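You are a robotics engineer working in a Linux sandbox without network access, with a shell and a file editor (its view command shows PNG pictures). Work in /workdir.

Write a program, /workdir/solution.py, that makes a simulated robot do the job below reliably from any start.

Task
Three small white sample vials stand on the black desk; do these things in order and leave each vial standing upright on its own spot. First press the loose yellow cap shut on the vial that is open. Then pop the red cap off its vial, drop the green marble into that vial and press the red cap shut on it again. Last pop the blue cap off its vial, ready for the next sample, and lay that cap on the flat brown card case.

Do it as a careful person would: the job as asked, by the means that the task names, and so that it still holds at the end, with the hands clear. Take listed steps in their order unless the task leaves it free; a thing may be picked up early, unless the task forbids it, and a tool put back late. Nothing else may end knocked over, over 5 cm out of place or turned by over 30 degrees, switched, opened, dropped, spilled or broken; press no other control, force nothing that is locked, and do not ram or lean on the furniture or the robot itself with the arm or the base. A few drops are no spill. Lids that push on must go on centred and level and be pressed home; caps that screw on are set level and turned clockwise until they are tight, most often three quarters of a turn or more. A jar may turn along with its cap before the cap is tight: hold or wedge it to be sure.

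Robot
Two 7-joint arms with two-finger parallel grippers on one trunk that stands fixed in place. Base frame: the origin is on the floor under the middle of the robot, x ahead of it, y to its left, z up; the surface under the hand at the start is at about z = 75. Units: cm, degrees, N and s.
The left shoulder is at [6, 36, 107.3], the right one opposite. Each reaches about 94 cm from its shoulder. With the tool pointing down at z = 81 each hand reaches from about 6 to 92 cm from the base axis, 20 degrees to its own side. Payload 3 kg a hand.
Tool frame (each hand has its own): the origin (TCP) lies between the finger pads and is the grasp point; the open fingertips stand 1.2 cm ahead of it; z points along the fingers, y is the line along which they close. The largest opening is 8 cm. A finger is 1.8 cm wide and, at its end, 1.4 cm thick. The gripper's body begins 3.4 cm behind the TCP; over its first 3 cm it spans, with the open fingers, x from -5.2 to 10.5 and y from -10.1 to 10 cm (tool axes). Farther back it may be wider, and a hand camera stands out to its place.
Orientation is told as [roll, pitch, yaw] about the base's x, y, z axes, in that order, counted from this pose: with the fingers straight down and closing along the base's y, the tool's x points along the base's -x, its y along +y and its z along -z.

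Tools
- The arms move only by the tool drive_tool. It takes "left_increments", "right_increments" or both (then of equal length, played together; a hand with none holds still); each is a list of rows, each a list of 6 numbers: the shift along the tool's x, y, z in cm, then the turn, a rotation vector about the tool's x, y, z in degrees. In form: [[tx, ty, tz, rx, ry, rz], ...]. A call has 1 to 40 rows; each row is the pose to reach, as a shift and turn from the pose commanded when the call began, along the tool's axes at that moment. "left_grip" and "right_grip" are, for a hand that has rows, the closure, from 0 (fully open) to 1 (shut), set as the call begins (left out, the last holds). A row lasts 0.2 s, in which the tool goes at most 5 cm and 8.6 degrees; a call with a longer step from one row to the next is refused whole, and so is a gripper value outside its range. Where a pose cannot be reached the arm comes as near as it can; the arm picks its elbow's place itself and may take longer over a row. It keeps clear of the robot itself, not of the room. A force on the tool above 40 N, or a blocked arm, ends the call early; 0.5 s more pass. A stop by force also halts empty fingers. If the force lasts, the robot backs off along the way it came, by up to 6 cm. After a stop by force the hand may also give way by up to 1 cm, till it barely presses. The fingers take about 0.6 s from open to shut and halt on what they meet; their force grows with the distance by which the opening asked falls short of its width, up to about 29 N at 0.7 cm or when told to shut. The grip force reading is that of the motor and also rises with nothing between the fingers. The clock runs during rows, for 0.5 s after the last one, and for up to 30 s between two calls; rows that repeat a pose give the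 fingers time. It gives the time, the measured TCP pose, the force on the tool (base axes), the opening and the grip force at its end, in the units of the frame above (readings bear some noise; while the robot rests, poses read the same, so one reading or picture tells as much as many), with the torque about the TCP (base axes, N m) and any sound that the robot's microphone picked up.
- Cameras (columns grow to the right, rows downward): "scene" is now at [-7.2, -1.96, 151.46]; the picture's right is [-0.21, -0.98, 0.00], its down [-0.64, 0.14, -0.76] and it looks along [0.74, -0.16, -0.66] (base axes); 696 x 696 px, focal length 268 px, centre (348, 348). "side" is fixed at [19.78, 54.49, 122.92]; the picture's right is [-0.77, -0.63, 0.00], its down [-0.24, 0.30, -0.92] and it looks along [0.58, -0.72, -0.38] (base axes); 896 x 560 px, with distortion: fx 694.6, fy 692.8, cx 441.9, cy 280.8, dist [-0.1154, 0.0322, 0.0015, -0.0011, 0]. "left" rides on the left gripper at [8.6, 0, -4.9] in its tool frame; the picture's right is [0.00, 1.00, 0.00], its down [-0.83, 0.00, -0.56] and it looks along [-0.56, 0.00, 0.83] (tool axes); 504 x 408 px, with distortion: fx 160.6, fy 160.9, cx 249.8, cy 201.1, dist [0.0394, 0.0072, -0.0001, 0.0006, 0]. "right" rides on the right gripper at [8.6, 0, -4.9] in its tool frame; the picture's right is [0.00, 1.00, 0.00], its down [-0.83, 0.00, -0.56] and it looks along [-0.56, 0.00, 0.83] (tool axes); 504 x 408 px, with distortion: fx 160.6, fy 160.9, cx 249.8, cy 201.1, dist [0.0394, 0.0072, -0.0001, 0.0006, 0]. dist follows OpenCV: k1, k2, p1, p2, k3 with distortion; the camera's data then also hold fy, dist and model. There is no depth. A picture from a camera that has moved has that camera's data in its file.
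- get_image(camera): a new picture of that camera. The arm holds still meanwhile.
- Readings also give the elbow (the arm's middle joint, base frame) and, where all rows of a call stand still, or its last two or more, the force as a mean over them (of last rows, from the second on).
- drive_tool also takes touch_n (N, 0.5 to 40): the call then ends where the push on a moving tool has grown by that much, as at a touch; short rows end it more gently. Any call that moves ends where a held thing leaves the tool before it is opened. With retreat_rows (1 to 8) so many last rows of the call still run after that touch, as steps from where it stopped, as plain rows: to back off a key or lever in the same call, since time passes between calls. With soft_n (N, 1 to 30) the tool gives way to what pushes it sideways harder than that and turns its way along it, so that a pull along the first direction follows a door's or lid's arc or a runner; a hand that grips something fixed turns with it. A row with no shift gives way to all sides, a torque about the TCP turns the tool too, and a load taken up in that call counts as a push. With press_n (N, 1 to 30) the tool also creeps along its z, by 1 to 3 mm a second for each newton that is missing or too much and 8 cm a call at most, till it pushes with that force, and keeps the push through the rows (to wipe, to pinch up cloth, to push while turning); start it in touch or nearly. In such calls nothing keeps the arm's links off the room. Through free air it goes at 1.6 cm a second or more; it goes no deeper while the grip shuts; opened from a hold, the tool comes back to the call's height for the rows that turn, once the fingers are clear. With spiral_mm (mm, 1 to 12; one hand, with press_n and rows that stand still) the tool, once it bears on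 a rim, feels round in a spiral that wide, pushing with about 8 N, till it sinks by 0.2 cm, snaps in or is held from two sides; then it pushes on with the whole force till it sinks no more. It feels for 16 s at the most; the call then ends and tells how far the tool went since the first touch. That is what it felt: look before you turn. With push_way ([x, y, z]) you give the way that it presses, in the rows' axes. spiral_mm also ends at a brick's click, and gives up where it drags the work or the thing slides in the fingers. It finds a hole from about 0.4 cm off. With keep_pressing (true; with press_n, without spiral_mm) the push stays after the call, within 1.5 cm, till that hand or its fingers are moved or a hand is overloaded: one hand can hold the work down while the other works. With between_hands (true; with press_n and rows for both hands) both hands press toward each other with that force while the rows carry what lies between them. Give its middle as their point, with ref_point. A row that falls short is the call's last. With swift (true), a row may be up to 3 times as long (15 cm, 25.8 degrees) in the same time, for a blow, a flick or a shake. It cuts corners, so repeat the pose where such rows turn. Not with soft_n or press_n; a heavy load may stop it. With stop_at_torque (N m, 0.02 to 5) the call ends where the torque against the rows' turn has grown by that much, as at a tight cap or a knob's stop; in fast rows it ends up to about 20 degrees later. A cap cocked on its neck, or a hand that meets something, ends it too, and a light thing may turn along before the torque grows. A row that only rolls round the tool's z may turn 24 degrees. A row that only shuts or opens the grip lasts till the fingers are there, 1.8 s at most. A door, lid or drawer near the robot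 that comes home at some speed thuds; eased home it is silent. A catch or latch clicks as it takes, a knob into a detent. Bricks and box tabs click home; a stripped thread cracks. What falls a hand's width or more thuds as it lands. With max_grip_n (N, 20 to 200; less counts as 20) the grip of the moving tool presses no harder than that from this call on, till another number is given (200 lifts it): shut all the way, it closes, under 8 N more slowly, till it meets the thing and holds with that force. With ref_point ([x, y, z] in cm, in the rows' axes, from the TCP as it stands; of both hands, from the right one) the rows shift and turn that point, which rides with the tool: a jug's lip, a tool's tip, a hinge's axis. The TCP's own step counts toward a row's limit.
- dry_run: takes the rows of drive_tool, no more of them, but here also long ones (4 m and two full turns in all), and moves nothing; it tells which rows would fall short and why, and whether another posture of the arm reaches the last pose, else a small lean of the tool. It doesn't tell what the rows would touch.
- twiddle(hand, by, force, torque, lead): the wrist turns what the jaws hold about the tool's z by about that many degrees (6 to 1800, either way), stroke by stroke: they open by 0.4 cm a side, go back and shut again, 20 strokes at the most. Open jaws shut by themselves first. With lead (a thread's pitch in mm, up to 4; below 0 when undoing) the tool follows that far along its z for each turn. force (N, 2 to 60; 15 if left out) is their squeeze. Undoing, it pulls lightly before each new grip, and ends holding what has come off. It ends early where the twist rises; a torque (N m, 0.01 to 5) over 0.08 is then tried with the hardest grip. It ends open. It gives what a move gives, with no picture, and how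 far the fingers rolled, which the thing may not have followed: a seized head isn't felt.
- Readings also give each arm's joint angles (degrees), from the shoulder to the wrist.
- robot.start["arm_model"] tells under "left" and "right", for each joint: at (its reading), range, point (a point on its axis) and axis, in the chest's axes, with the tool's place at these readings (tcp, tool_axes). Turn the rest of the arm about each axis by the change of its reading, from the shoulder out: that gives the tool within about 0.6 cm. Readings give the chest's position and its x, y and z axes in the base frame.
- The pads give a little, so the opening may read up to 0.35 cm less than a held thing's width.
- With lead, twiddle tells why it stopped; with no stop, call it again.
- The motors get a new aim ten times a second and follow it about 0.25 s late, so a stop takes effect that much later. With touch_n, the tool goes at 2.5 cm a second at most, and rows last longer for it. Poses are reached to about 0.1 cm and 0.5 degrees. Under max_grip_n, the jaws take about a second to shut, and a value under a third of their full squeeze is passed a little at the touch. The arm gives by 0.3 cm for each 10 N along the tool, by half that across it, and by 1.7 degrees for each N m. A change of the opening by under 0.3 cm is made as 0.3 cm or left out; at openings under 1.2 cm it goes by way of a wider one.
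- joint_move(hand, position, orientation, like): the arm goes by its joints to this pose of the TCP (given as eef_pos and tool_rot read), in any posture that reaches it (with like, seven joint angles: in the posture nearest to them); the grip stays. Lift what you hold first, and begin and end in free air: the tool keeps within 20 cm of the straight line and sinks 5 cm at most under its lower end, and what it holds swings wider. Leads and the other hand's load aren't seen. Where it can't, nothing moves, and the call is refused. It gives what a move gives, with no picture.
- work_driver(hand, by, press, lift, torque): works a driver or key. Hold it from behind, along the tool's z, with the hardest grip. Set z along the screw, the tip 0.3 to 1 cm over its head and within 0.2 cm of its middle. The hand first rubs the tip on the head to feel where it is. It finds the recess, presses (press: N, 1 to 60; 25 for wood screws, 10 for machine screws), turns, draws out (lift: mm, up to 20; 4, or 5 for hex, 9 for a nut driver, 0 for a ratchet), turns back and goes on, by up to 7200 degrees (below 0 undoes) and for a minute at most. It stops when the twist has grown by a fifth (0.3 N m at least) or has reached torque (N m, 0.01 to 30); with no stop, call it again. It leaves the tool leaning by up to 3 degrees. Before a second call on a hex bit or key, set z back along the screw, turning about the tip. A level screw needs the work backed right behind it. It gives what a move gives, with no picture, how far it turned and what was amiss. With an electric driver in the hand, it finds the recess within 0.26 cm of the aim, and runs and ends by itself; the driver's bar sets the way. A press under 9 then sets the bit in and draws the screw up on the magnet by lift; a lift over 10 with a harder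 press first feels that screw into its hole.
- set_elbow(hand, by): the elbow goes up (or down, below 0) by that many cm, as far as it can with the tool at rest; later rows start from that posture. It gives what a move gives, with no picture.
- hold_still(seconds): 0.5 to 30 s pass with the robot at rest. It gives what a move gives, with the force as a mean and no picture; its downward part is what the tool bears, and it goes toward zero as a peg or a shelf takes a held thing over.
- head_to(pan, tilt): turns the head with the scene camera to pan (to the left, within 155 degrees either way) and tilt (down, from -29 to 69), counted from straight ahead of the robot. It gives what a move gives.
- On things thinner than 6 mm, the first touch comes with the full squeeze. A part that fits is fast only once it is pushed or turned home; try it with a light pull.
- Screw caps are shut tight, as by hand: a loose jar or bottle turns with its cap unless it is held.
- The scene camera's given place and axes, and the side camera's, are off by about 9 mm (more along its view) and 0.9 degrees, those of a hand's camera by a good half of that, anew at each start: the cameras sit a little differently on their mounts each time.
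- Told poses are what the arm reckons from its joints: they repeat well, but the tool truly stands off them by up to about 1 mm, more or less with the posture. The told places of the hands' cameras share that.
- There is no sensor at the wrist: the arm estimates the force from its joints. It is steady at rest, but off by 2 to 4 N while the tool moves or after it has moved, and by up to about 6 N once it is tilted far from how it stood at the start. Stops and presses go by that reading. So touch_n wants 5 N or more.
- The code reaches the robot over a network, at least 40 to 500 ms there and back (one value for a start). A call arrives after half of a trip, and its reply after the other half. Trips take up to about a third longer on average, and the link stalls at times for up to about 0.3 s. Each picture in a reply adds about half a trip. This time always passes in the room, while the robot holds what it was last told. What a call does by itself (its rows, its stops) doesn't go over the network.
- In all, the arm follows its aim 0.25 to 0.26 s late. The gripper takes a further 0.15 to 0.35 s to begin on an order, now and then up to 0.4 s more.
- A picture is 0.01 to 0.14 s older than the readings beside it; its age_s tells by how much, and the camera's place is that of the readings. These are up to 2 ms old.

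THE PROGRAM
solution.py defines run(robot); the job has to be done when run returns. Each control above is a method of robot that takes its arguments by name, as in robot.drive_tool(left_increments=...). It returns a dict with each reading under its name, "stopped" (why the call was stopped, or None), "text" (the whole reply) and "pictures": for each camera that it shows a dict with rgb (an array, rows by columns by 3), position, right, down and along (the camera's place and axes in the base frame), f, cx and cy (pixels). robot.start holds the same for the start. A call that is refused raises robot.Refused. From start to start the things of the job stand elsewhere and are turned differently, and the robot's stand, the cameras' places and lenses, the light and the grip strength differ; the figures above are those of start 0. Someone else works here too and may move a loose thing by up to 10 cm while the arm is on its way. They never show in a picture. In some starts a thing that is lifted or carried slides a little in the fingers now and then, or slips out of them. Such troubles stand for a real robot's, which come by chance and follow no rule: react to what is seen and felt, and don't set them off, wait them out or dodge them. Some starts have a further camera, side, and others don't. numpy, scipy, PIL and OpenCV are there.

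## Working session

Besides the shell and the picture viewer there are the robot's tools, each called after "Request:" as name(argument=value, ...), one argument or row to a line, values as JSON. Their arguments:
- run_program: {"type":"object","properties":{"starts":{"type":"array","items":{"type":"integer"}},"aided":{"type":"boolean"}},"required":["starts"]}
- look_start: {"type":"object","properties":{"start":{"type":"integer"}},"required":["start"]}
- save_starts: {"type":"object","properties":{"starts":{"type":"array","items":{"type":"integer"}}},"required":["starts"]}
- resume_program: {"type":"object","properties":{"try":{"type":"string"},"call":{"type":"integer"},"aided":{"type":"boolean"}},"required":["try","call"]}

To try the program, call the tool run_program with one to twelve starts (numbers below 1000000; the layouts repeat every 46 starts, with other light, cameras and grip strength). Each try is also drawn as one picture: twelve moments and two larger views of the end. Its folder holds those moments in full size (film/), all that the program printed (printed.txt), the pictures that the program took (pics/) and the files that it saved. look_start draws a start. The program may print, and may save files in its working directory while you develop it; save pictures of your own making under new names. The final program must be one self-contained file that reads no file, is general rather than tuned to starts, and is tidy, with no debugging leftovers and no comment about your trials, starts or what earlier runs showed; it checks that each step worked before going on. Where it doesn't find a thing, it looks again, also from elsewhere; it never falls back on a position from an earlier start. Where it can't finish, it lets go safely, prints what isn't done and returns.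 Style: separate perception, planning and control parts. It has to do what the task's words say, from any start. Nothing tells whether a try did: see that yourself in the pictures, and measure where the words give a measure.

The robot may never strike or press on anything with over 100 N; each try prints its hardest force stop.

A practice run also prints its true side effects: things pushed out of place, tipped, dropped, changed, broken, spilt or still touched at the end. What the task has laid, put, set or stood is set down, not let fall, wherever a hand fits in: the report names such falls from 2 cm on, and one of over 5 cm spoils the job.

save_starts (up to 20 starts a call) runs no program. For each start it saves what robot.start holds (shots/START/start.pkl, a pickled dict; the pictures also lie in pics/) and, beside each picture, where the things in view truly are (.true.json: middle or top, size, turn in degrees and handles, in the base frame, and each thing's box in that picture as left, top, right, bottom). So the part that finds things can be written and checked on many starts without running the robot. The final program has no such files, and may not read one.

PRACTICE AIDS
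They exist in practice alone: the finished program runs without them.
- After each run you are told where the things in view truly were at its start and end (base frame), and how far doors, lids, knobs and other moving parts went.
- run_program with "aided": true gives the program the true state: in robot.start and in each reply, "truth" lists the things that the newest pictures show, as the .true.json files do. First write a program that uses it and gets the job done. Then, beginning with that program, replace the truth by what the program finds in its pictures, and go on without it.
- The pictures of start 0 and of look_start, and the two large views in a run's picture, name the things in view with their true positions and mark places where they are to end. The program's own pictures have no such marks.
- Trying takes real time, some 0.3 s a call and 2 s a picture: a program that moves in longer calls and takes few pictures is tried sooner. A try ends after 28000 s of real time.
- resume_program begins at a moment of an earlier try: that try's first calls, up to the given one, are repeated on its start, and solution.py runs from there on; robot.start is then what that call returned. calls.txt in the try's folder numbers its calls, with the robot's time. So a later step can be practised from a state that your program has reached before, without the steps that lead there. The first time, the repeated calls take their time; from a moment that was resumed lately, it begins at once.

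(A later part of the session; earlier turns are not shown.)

Request:
run_program(
  starts=[46,47,48,49,51,54,55,56,58,60],
)

```text
start 46: the program ran to its end; ended at 474 s after 241 calls; force stops 0; side effects: none; picture: runs/020_start46/film.png
truly, at the start (base frame, cm): sample vial middle [66.5, -8.5, 77.0], turned -135.0 degrees; sample vial middle [75.0, 9.9, 77.0], turned -135.0 degrees; marble middle [89.2, 16.4, 75.8], turned 146.0 degrees; sample top [75.0, 9.9, 75.4], turned -135.0 degrees; sample vial middle [67.5, 1.8, 77.0], turned -135.0 degrees; card case middle [86.1, -0.8, 75.6], turned -106.0 degrees; tablet wake button middle [49.2, -34.4, 94.9], slid to -0.0 (shut 0.0, open 0.3); tablet middle [50.1, -26.8, 85.1], turned -121.0 degrees; sample vial lid middle [75.0, 9.9, 79.5], turned -135.0 degrees; sample vial lid middle [67.5, 1.8, 79.5], turned -135.0 degrees; sample vial lid middle [75.0, -8.5, 75.4], turned -135.0 degrees; monitor power button middle [78.0, -23.4, 76.5], slid to -0.0 (shut 0.0, open 0.3); monitor middle [88.7, -21.6, 98.2], turned -137.0 degrees; skate helmet middle [89.4, 40.0, 81.7], turned -135.0 degrees
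truly, at the end (base frame, cm): sample vial middle [66.5, -8.4, 77.0], turned -136.0 degrees; sample vial middle [75.1, 10.0, 77.0], turned -136.0 degrees; marble middle [75.1, 10.1, 76.2], turned 164.0 degrees; sample top [75.1, 10.0, 75.4], turned -136.0 degrees; sample vial middle [67.5, 1.7, 77.0], turned -135.0 degrees; card case middle [86.1, -0.7, 75.6], turned -106.0 degrees; tablet wake button middle [49.2, -34.4, 94.9], slid to -0.0 (shut 0.0, open 0.3); tablet middle [50.1, -26.8, 85.1], turned -121.0 degrees; sample vial lid middle [66.5, -8.4, 79.5], turned -168.0 degrees
truly, parts that move: tablet wake button slides from 0 (shut) to 3 (open) mm: -0 at the start, -0 to -0 on the way, -0 at the end; monitor power button slides from 0 (shut) to 3 (open) mm: -0 at the start, -0 to -0 on the way, -0 at the end; computer backup button slides from 0 (shut) to 3 (open) mm: -0 at the start, -0 to -0 on the way, -0 at the end; computer power button slides from 0 (shut) to 3 (open) mm: -0 at the start, -0 to -0 on the way, -0 at the end
The job is done.

start 47: the program ran to its end; ended at 425 s after 238 calls; force stops 0; side effects: none; picture: runs/020_start47/film.png
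truly, at the start (base frame, cm): sample vial middle [62.9, -12.0, 77.0], turned -135.0 degrees; sample vial middle [71.4, 6.4, 77.0], turned -135.0 degrees; marble middle [70.8, 0.9, 75.8], turned -169.0 degrees; sample top [71.4, 6.4, 75.4], turned -135.0 degrees; sample vial middle [64.0, -1.8, 77.0], turned -135.0 degrees; card case middle [77.6, -4.3, 75.6], turned 9.0 degrees; monitor middle [85.2, -25.2, 98.2], turned -137.0 degrees; tablet wake button middle [45.6, -38.0, 94.9], slid to -0.0 (shut 0.0, open 0.3); tablet middle [46.6, -30.3, 85.1], turned -121.0 degrees; monitor power button middle [74.5, -26.9, 76.5], slid to -0.0 (shut 0.0, open 0.3); sample vial lid middle [64.0, -1.8, 79.5], turned -135.0 degrees; sample vial lid middle [71.4, -12.0, 75.4], turned -135.0 degrees; sample vial lid middle [71.4, 6.4, 79.5], turned -135.0 degrees; skate helmet middle [85.9, 36.4, 81.7], turned -135.0 degrees
truly, at the end (base frame, cm): sample vial middle [62.8, -12.0, 77.0], turned -135.0 degrees; sample vial middle [71.4, 6.5, 77.0], turned -135.0 degrees; marble middle [71.4, 6.5, 76.2], turned 120.0 degrees; sample top [71.4, 6.5, 75.4], turned -135.0 degrees; sample vial middle [64.0, -1.8, 77.0], turned -135.0 degrees; card case middle [77.6, -4.3, 75.6], turned 8.0 degrees; tablet wake button middle [45.6, -38.0, 94.9], slid to -0.0 (shut 0.0, open 0.3); tablet middle [46.6, -30.3, 85.1], turned -121.0 degrees; sample vial lid middle [62.8, -12.0, 79.5], turned -168.0 degrees; monitor middle [85.2, -25.2, 98.2], turned -137.0 degrees
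truly, parts that move: tablet wake button slides from 0 (shut) to 3 (open) mm: -0 at the start, -0 to -0 on the way, -0 at the end; monitor power button slides from 0 (shut) to 3 (open) mm: -0 at the start, -0 to -0 on the way, -0 at the end; computer backup button slides from 0 (shut) to 3 (open) mm: -0 at the start, -0 to -0 on the way, -0 at the end
The job is done.

start 48: the program ran to its end; ended at 396 s after 244 calls; force stops 0; side effects: none; picture: runs/020_start48/film.png
truly, at the start (base frame, cm): sample vial middle [62.9, -12.0, 77.0], turned -135.0 degrees; sample vial middle [71.4, 6.4, 77.0], turned -135.0 degrees; marble middle [80.5, 13.9, 75.8], turned -101.0 degrees; sample top [71.4, 6.4, 75.4], turned -135.0 degrees; sample vial middle [64.0, -1.8, 77.0], turned -135.0 degrees; card case middle [83.6, 5.2, 75.6], turned 73.0 degrees; tablet wake button middle [45.6, -37.9, 94.9], slid to -0.0 (shut 0.0, open 0.3); tablet middle [46.6, -30.3, 85.1], turned -121.0 degrees; monitor middle [85.2, -25.1, 98.2], turned -137.0 degrees; sample vial lid middle [71.4, 6.4, 79.5], turned -135.0 degrees; monitor power button middle [74.5, -26.9, 76.5], slid to -0.0 (shut 0.0, open 0.3); sample vial lid middle [64.0, -1.8, 79.5], turned -135.0 degrees; skate helmet middle [85.9, 36.4, 81.7], turned -135.0 degrees; sample vial lid middle [71.4, -12.0, 75.4], turned -135.0 degrees; spiky ball middle [80.8, 54.7, 78.2], turned -135.0 degrees
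truly, at the end (base frame, cm): sample vial middle [62.9, -11.9, 77.0], turned -135.0 degrees; sample vial middle [71.5, 6.4, 77.0], turned -131.0 degrees; marble middle [71.5, 6.4, 76.2], turned -133.0 degrees; sample top [71.5, 6.4, 75.4], turned -131.0 degrees; sample vial middle [64.0, -1.7, 77.0], turned -135.0 degrees; card case middle [83.7, 5.2, 75.6], turned 73.0 degrees; tablet wake button middle [45.6, -37.9, 94.9], slid to -0.0 (shut 0.0, open 0.3); tablet middle [46.6, -30.3, 85.1], turned -121.0 degrees; sample vial lid middle [62.9, -11.9, 79.5], turned -168.0 degrees; monitor middle [85.2, -25.1, 98.2], turned -137.0 degrees
truly, parts that move: tablet wake button slides from 0 (shut) to 3 (open) mm: -0 at the start, -0 to -0 on the way, -0 at the end; monitor power button slides from 0 (shut) to 3 (open) mm: -0 at the start, -0 to -0 on the way, -0 at the end; computer backup button slides from 0 (shut) to 3 (open) mm: -0 at the start, -0 to -0 on the way, -0 at the end; computer power button slides from 0 (shut) to 3 (open) mm: -0 at the start, -0 to -0 on the way, -0 at the end
The job is done.

start 49: the program ran to its end; ended at 512 s after 252 calls; force stops 0; side effects: none; picture: runs/020_start49/film.png
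truly, at the start (base frame, cm): sample vial middle [62.9, -12.0, 77.0], turned -135.0 degrees; sample vial middle [71.4, 6.4, 77.0], turned -135.0 degrees; marble middle [89.8, 6.8, 75.8], turned -65.0 degrees; sample top [71.4, 6.4, 75.4], turned -135.0 degrees; sample vial middle [64.0, -1.8, 77.0], turned -135.0 degrees; card case middle [78.9, 0.3, 75.6], turned -95.0 degrees; tablet wake button middle [45.6, -37.9, 94.9], slid to -0.0 (shut 0.0, open 0.3); monitor middle [85.2, -25.1, 98.2], turned -137.0 degrees; tablet middle [46.6, -30.3, 85.1], turned -121.0 degrees; monitor power button middle [74.5, -26.9, 76.5], slid to -0.0 (shut 0.0, open 0.3); sample vial lid middle [71.4, 6.4, 79.5], turned -135.0 degrees; sample vial lid middle [64.0, -1.8, 79.5], turned -135.0 degrees; sample vial lid middle [71.4, -12.0, 75.4], turned -135.0 degrees; skate helmet middle [85.9, 36.4, 81.7], turned -135.0 degrees; old phone middle [90.5, 35.4, 133.6], turned -120.0 degrees
truly, at the end (base frame, cm): sample vial middle [62.9, -12.0, 77.0], turned -135.0 degrees; sample vial middle [71.2, 6.4, 77.0], turned -134.0 degrees; marble middle [71.2, 6.4, 76.2], turned -60.0 degrees; sample top [71.2, 6.4, 75.4], turned -134.0 degrees; sample vial middle [64.0, -1.7, 77.0], turned -135.0 degrees; card case middle [78.9, 0.3, 75.6], turned -96.0 degrees; tablet wake button middle [45.6, -37.9, 94.9], slid to -0.0 (shut 0.0, open 0.3); tablet middle [46.6, -30.3, 85.1], turned -121.0 degrees; sample vial lid middle [62.9, -12.0, 79.5], turned -168.0 degrees; monitor middle [85.2, -25.1, 98.2], turned -137.0 degrees
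truly, parts that move: tablet wake button slides from 0 (shut) to 3 (open) mm: -0 at the start, -0 to -0 on the way, -0 at the end; monitor power button slides from 0 (shut) to 3 (open) mm: -0 at the start, -0 to -0 on the way, -0 at the end; computer backup button slides from 0 (shut) to 3 (open) mm: -0 at the start, -0 to -0 on the way, -0 at the end; computer power button slides from 0 (shut) to 3 (open) mm: -0 at the start, -0 to -0 on the way, -0 at the end
The job is done.

start 51: the program ran to its end; ended at 381 s after 233 calls; force stops 0; side effects: none; picture: runs/020_start51/film.png
truly, at the start (base frame, cm): sample vial middle [66.5, -15.6, 77.0], turned -135.0 degrees; sample vial middle [75.0, 2.8, 77.0], turned -135.0 degrees; marble middle [83.4, 15.3, 75.8], turned -164.0 degrees; sample top [75.0, 2.8, 75.4], turned -135.0 degrees; sample vial middle [67.5, -5.3, 77.0], turned -135.0 degrees; card case middle [81.5, -11.0, 75.6], turned -97.0 degrees; tablet wake button middle [49.2, -41.5, 94.9], slid to -0.0 (shut 0.0, open 0.3); tablet middle [50.1, -33.9, 85.1], turned -121.0 degrees; sample vial lid middle [67.5, -5.3, 79.5], turned -135.0 degrees; sample vial lid middle [75.0, 2.8, 79.5], turned -135.0 degrees; monitor middle [88.7, -28.7, 98.2], turned -137.0 degrees; sample vial lid middle [75.0, -15.6, 75.4], turned -135.0 degrees
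truly, at the end (base frame, cm): sample vial middle [66.4, -15.4, 77.0], turned -135.0 degrees; sample vial middle [74.9, 2.8, 77.0], turned -135.0 degrees; marble middle [74.9, 2.8, 76.2], turned -163.0 degrees; sample top [74.9, 2.8, 75.4], turned -135.0 degrees; sample vial middle [67.5, -5.3, 77.0], turned -135.0 degrees; card case middle [81.5, -10.9, 75.6], turned -97.0 degrees; tablet wake button middle [49.2, -41.5, 94.9], slid to -0.0 (shut 0.0, open 0.3); tablet middle [50.1, -33.9, 85.1], turned -121.0 degrees; sample vial lid middle [66.4, -15.4, 79.5], turned -157.0 degrees
truly, parts that move: tablet wake button slides from 0 (shut) to 3 (open) mm: -0 at the start, -0 to -0 on the way, -0 at the end; computer backup button slides from 0 (shut) to 3 (open) mm: -0 at the start, -0 to -0 on the way, -0 at the end; computer power button slides from 0 (shut) to 3 (open) mm: -0 at the start, -0 to -0 on the way, -0 at the end; monitor power button slides from 0 (shut) to 3 (open) mm: -0 at the start, -0 to -0 on the way, -0 at the end
The job is done.

start 54: the program ran to its end; ended at 414 s after 239 calls; force stops 0; side effects: none; picture: runs/020_start54/film.png
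truly, at the start (base frame, cm): sample vial middle [62.9, -12.0, 77.0], turned -135.0 degrees; sample vial middle [71.4, 6.4, 77.0], turned -135.0 degrees; marble middle [84.9, 15.8, 75.8], turned -175.0 degrees; sample top [71.4, 6.4, 75.4], turned -135.0 degrees; sample vial middle [64.0, -1.8, 77.0], turned -135.0 degrees; card case middle [67.5, -19.5, 75.6], turned 167.0 degrees; tablet wake button middle [45.6, -37.9, 94.9], slid to -0.0 (shut 0.0, open 0.3); tablet middle [46.6, -30.3, 85.1], turned -121.0 degrees; sample vial lid middle [64.0, -1.8, 79.5], turned -135.0 degrees; monitor middle [85.2, -25.1, 98.2], turned -137.0 degrees; sample vial lid middle [71.4, -12.0, 75.4], turned -135.0 degrees; monitor power button middle [74.5, -26.9, 76.5], slid to -0.0 (shut 0.0, open 0.3); sample vial lid middle [71.4, 6.4, 79.5], turned -135.0 degrees; old phone middle [90.5, 35.4, 133.6], turned -120.0 degrees; skate helmet middle [85.9, 36.4, 81.7], turned -135.0 degrees
truly, at the end (base frame, cm): sample vial middle [62.9, -12.0, 77.0], turned -135.0 degrees; sample vial middle [71.4, 6.4, 77.0], turned -137.0 degrees; marble middle [71.4, 6.4, 76.2], turned -156.0 degrees; sample top [71.4, 6.4, 75.4], turned -137.0 degrees; sample vial middle [63.9, -1.8, 77.0], turned -135.0 degrees; card case middle [67.5, -19.6, 75.6], turned 167.0 degrees; tablet wake button middle [45.6, -37.9, 94.9], slid to -0.0 (shut 0.0, open 0.3); tablet middle [46.6, -30.3, 85.1], turned -121.0 degrees; sample vial lid middle [62.9, -12.0, 79.5], turned -132.0 degrees; sample vial lid middle [67.2, -21.0, 76.6], turned 4.0 degrees; monitor middle [85.2, -25.1, 98.2], turned -137.0 degrees; monitor power button middle [74.5, -26.9, 76.5], slid to -0.0 (shut 0.0, open 0.3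)
truly, parts that move: tablet wake button slides from 0 (shut) to 3 (open) mm: -0 at the start, -0 to -0 on the way, -0 at the end; monitor power button slides from 0 (shut) to 3 (open) mm: -0 at the start, -0 to -0 on the way, -0 at the end; computer backup button slides from 0 (shut) to 3 (open) mm: -0 at the start, -0 to -0 on the way, -0 at the end; computer power button slides from 0 (shut) to 3 (open) mm: -0 at the start, -0 to -0 on the way, -0 at the end
The job is done.

start 55: the program ran to its end; ended at 410 s after 240 calls; force stops 0; side effects: none; picture: runs/020_start55/film.png
truly, at the start (base frame, cm): sample vial middle [59.4, -8.5, 77.0], turned -135.0 degrees; sample vial middle [67.9, 9.9, 77.0], turned -135.0 degrees; marble middle [77.6, 18.7, 75.8], turned -3.0 degrees; sample top [67.9, 9.9, 75.4], turned -135.0 degrees; sample vial middle [60.5, 1.8, 77.0], turned -135.0 degrees; card case middle [81.9, 6.5, 75.6], turned -27.0 degrees; monitor middle [81.6, -21.6, 98.2], turned -137.0 degrees; tablet wake button middle [42.1, -34.4, 94.9], slid to -0.0 (shut 0.0, open 0.3); monitor power button middle [71.0, -23.4, 76.5], slid to -0.0 (shut 0.0, open 0.3); tablet middle [43.0, -26.8, 85.1], turned -121.0 degrees; sample vial lid middle [67.9, -8.5, 75.4], turned -135.0 degrees; sample vial lid middle [60.5, 1.8, 79.5], turned -135.0 degrees; sample vial lid middle [67.9, 9.9, 79.5], turned -135.0 degrees; monitor video lead middle [98.5, -16.2, 78.4]
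truly, at the end (base frame, cm): sample vial middle [59.3, -8.5, 77.0], turned -135.0 degrees; sample vial middle [68.0, 10.0, 77.0], turned -138.0 degrees; marble middle [67.9, 10.0, 76.2], turned 1.0 degrees; sample top [68.0, 10.0, 75.4], turned -138.0 degrees; sample vial middle [60.4, 1.7, 77.0], turned -135.0 degrees; card case middle [81.9, 6.6, 75.6], turned -27.0 degrees; tablet wake button middle [42.1, -34.4, 94.9], slid to -0.0 (shut 0.0, open 0.3); tablet middle [43.0, -26.8, 85.1], turned -121.0 degrees; monitor middle [81.6, -21.6, 98.2], turned -137.0 degrees; sample vial lid middle [59.3, -8.5, 79.5], turned -151.0 degrees; monitor power button middle [71.0, -23.4, 76.5], slid to -0.0 (shut 0.0, open 0.3); sample vial lid middle [68.0, 10.0, 79.5], turned -172.0 degrees
truly, parts that move: tablet wake button slides from 0 (shut) to 3 (open) mm: -0 at the start, -0 to -0 on the way, -0 at the end; monitor power button slides from 0 (shut) to 3 (open) mm: -0 at the start, -0 to -0 on the way, -0 at the end; computer backup button slides from 0 (shut) to 3 (open) mm: -0 at the start, -0 to -0 on the way, -0 at the end; computer power button slides from 0 (shut) to 3 (open) mm: -0 at the start, -0 to -0 on the way, -0 at the end
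The job is done.

start 56: the program ran to its end; ended at 467 s after 247 calls; force stops 0; side effects: none; picture: runs/020_start56/film.png
truly, at the start (base frame, cm): sample vial middle [62.9, -4.9, 77.0], turned -135.0 degrees; sample vial middle [71.4, 13.4, 77.0], turned -135.0 degrees; marble middle [89.4, 9.1, 75.8], turned -50.0 degrees; sample top [71.4, 13.4, 75.4], turned -135.0 degrees; sample vial middle [64.0, 5.3, 77.0], turned -135.0 degrees; card case middle [80.8, 6.0, 75.6], turned 18.0 degrees; tablet wake button middle [45.6, -30.9, 94.9], slid to -0.0 (shut 0.0, open 0.3); sample vial lid middle [71.4, 13.4, 79.5], turned -135.0 degrees; tablet middle [46.6, -23.3, 85.1], turned -121.0 degrees; sample vial lid middle [64.0, 5.3, 79.5], turned -135.0 degrees; monitor middle [85.2, -18.1, 98.2], turned -137.0 degrees; skate helmet middle [85.9, 43.5, 81.7], turned -135.0 degrees; sample vial lid middle [71.4, -4.9, 75.4], turned -135.0 degrees; monitor power button middle [74.5, -19.8, 76.5], slid to -0.0 (shut 0.0, open 0.3)
truly, at the end (base frame, cm): sample vial middle [62.9, -4.9, 77.0], turned -135.0 degrees; sample vial middle [71.3, 13.6, 77.0], turned -135.0 degrees; marble middle [71.3, 13.6, 76.2], turned -10.0 degrees; sample top [71.3, 13.6, 75.4], turned -135.0 degrees; sample vial middle [64.0, 5.3, 77.0], turned -135.0 degrees; card case middle [80.9, 6.0, 75.6], turned 18.0 degrees; tablet wake button middle [45.6, -30.9, 94.9], slid to -0.0 (shut 0.0, open 0.3); tablet middle [46.6, -23.3, 85.1], turned -121.0 degrees; monitor middle [85.2, -18.1, 98.2], turned -137.0 degrees; sample vial lid middle [62.9, -4.9, 79.5], turned -151.0 degrees; sample vial lid middle [71.3, 13.6, 79.5], turned -123.0 degrees
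truly, parts that move: tablet wake button slides from 0 (shut) to 3 (open) mm: -0 at the start, -0 to -0 on the way, -0 at the end; monitor power button slides from 0 (shut) to 3 (open) mm: -0 at the start, -0 to -0 on the way, -0 at the end; computer backup button slides from 0 (shut) to 3 (open) mm: -0 at the start, -0 to -0 on the way, -0 at the end; computer power button slides from 0 (shut) to 3 (open) mm: -0 at the start, -0 to -0 on the way, -0 at the end
The job is done.

start 58: the program ran to its end; ended at 441 s after 249 calls; force stops 0; side effects: none; picture: runs/020_start58/film.png
truly, at the start (base frame, cm): sample vial middle [62.9, -12.0, 77.0], turned -135.0 degrees; sample vial middle [71.4, 6.4, 77.0], turned -135.0 degrees; marble middle [91.4, 11.3, 75.8], turned 124.0 degrees; sample top [71.4, 6.4, 75.4], turned -135.0 degrees; sample vial middle [64.0, -1.8, 77.0], turned -135.0 degrees; card case middle [77.8, 10.6, 75.6], turned -163.0 degrees; tablet wake button middle [45.6, -37.9, 94.9], slid to -0.0 (shut 0.0, open 0.3); tablet middle [46.6, -30.3, 85.1], turned -121.0 degrees; sample vial lid middle [71.4, 6.4, 79.5], turned -135.0 degrees; monitor middle [85.2, -25.1, 98.2], turned -137.0 degrees; old phone middle [90.5, 35.4, 133.6], turned -120.0 degrees; sample vial lid middle [64.0, -1.8, 79.5], turned -135.0 degrees; skate helmet middle [85.9, 36.4, 81.7], turned -135.0 degrees; monitor power button middle [74.5, -26.9, 76.5], slid to -0.0 (shut 0.0, open 0.3); sample vial lid middle [71.4, -12.0, 75.4], turned -135.0 degrees
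truly, at the end (base frame, cm): sample vial middle [63.0, -12.0, 77.0], turned -135.0 degrees; sample vial middle [71.4, 6.7, 77.0], turned -136.0 degrees; marble middle [71.5, 6.7, 76.2], turned 133.0 degrees; sample top [71.4, 6.7, 75.4], turned -136.0 degrees; sample vial middle [63.9, -1.6, 77.0], turned -136.0 degrees; card case middle [77.9, 10.6, 75.6], turned -164.0 degrees; tablet wake button middle [45.6, -37.9, 94.9], slid to -0.0 (shut 0.0, open 0.3); tablet middle [46.6, -30.3, 85.1], turned -121.0 degrees; sample vial lid middle [63.0, -12.0, 79.5], turned -168.0 degrees; monitor middle [85.2, -25.1, 98.2], turned -137.0 degrees
truly, parts that move: tablet wake button slides from 0 (shut) to 3 (open) mm: -0 at the start, -0 to -0 on the way, -0 at the end; monitor power button slides from 0 (shut) to 3 (open) mm: -0 at the start, -0 to -0 on the way, -0 at the end; computer backup button slides from 0 (shut) to 3 (open) mm: -0 at the start, -0 to -0 on the way, -0 at the end; computer power button slides from 0 (shut) to 3 (open) mm: -0 at the start, -0 to -0 on the way, -0 at the end
The job is done.

start 60: the program ran to its end; ended at 390 s after 231 calls; force stops 0; side effects: none; picture: runs/020_start60/film.png
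truly, at the start (base frame, cm): sample vial middle [62.9, -19.1, 77.0], turned -135.0 degrees; sample vial middle [71.4, -0.7, 77.0], turned -135.0 degrees; marble middle [83.1, -3.2, 75.8], turned -92.0 degrees; sample top [71.4, -0.7, 75.4], turned -135.0 degrees; sample vial middle [64.0, -8.8, 77.0], turned -135.0 degrees; card case middle [79.2, 5.1, 75.6], turned -31.0 degrees; tablet wake button middle [45.6, -45.0, 94.9], slid to -0.0 (shut 0.0, open 0.3); tablet middle [46.6, -37.4, 85.1], turned -121.0 degrees; sample vial lid middle [71.4, -0.7, 79.5], turned -135.0 degrees; sample vial lid middle [64.0, -8.8, 79.5], turned -135.0 degrees; skate helmet middle [85.9, 29.3, 81.7], turned -135.0 degrees; monitor middle [85.2, -32.2, 98.2], turned -137.0 degrees; sample vial lid middle [71.4, -19.1, 75.4], turned -135.0 degrees
truly, at the end (base frame, cm): sample vial middle [62.9, -19.0, 77.0], turned -135.0 degrees; sample vial middle [71.3, -0.5, 77.0], turned -140.0 degrees; marble middle [71.3, -0.5, 76.2], turned -95.0 degrees; sample top [71.3, -0.5, 75.4], turned -140.0 degrees; sample vial middle [64.0, -8.9, 77.0], turned -135.0 degrees; card case middle [79.2, 5.1, 75.6], turned -31.0 degrees; tablet wake button middle [45.6, -45.0, 94.9], slid to -0.0 (shut 0.0, open 0.3); tablet middle [46.6, -37.4, 85.1], turned -121.0 degrees; sample vial lid middle [62.9, -19.0, 79.5], turned -157.0 degrees; monitor middle [85.2, -32.2, 98.2], turned -137.0 degrees; monitor power button middle [74.5, -34.0, 76.5], slid to -0.0 (shut 0.0, open 0.3)
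truly, parts that move: tablet wake button slides from 0 (shut) to 3 (open) mm: -0 at the start, -0 to -0 on the way, -0 at the end; monitor power button slides from 0 (shut) to 3 (open) mm: -0 at the start, -0 to -0 on the way, -0 at the end; computer backup button slides from 0 (shut) to 3 (open) mm: -0 at the start, -0 to -0 on the way, -0 at the end
The job is done.
```

```bash
cd /workdir; md5sum solution.py; python endcheck.py '020*'
```

```text
1624363ea182eeb7de74ac9b15318d8a  solution.py
020_start46 blue cap on card at [-0.1  1.3] (card half 3.25, 4.5) merits 0.98 1.00 red [76.1 10. ] 0.97 yellow [67.5 -8.3] 0.90
020_start47 blue cap on card at [0.3 0. ] (card half 3.25, 4.5) merits 0.98 1.00 red [70.7  6.6] 0.96 yellow [ 62.  -12.3] 0.92
020_start48 blue cap on card at [0.2 0.1] (card half 3.25, 4.5) merits 0.93 0.97 red [71.6  6.7] 0.98 yellow [ 62.7 -12.5] 0.87
020_start49 blue cap on card at [ 0.  -0.1] (card half 3.25, 4.5) merits 0.96 0.99 red [71.6  7.2] 0.95 yellow [ 63.1 -11.5] 0.94
020_start51 blue cap on card at [-0.  -0.1] (card half 3.25, 4.5) merits 0.99 1.00 red [75.1  2.4] 0.97 yellow [ 66.5 -16.1] 0.92
020_start54 blue cap on card at [0.1 1.7] (card half 3.25, 4.5) merits 0.99 0.82 red [70.8  6.7] 0.93 yellow [ 62.2 -12.2] 0.91
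020_start55 blue cap on card at [-0.4  1.4] (card half 3.25, 4.5) merits 0.92 1.00 red [68.1  9.9] 0.99 yellow [59.5 -8.4] 0.93
020_start56 blue cap on card at [ 0.2 -0.1] (card half 3.25, 4.5) merits 0.98 0.99 red [71.3 13.1] 0.98 yellow [62.9 -5.3] 0.93
020_start58 blue cap on card at [1.6 0.4] (card half 3.25, 4.5) merits 0.94 0.79 red [72.5  7. ] 0.99 yellow [ 63.7 -12.2] 0.92
020_start60 blue cap on card at [-1.7 -0.3] (card half 3.25, 4.5) merits 0.80 0.85 red [71.2 -0.2] 0.91 yellow [ 63.2 -17.8] 0.87
```

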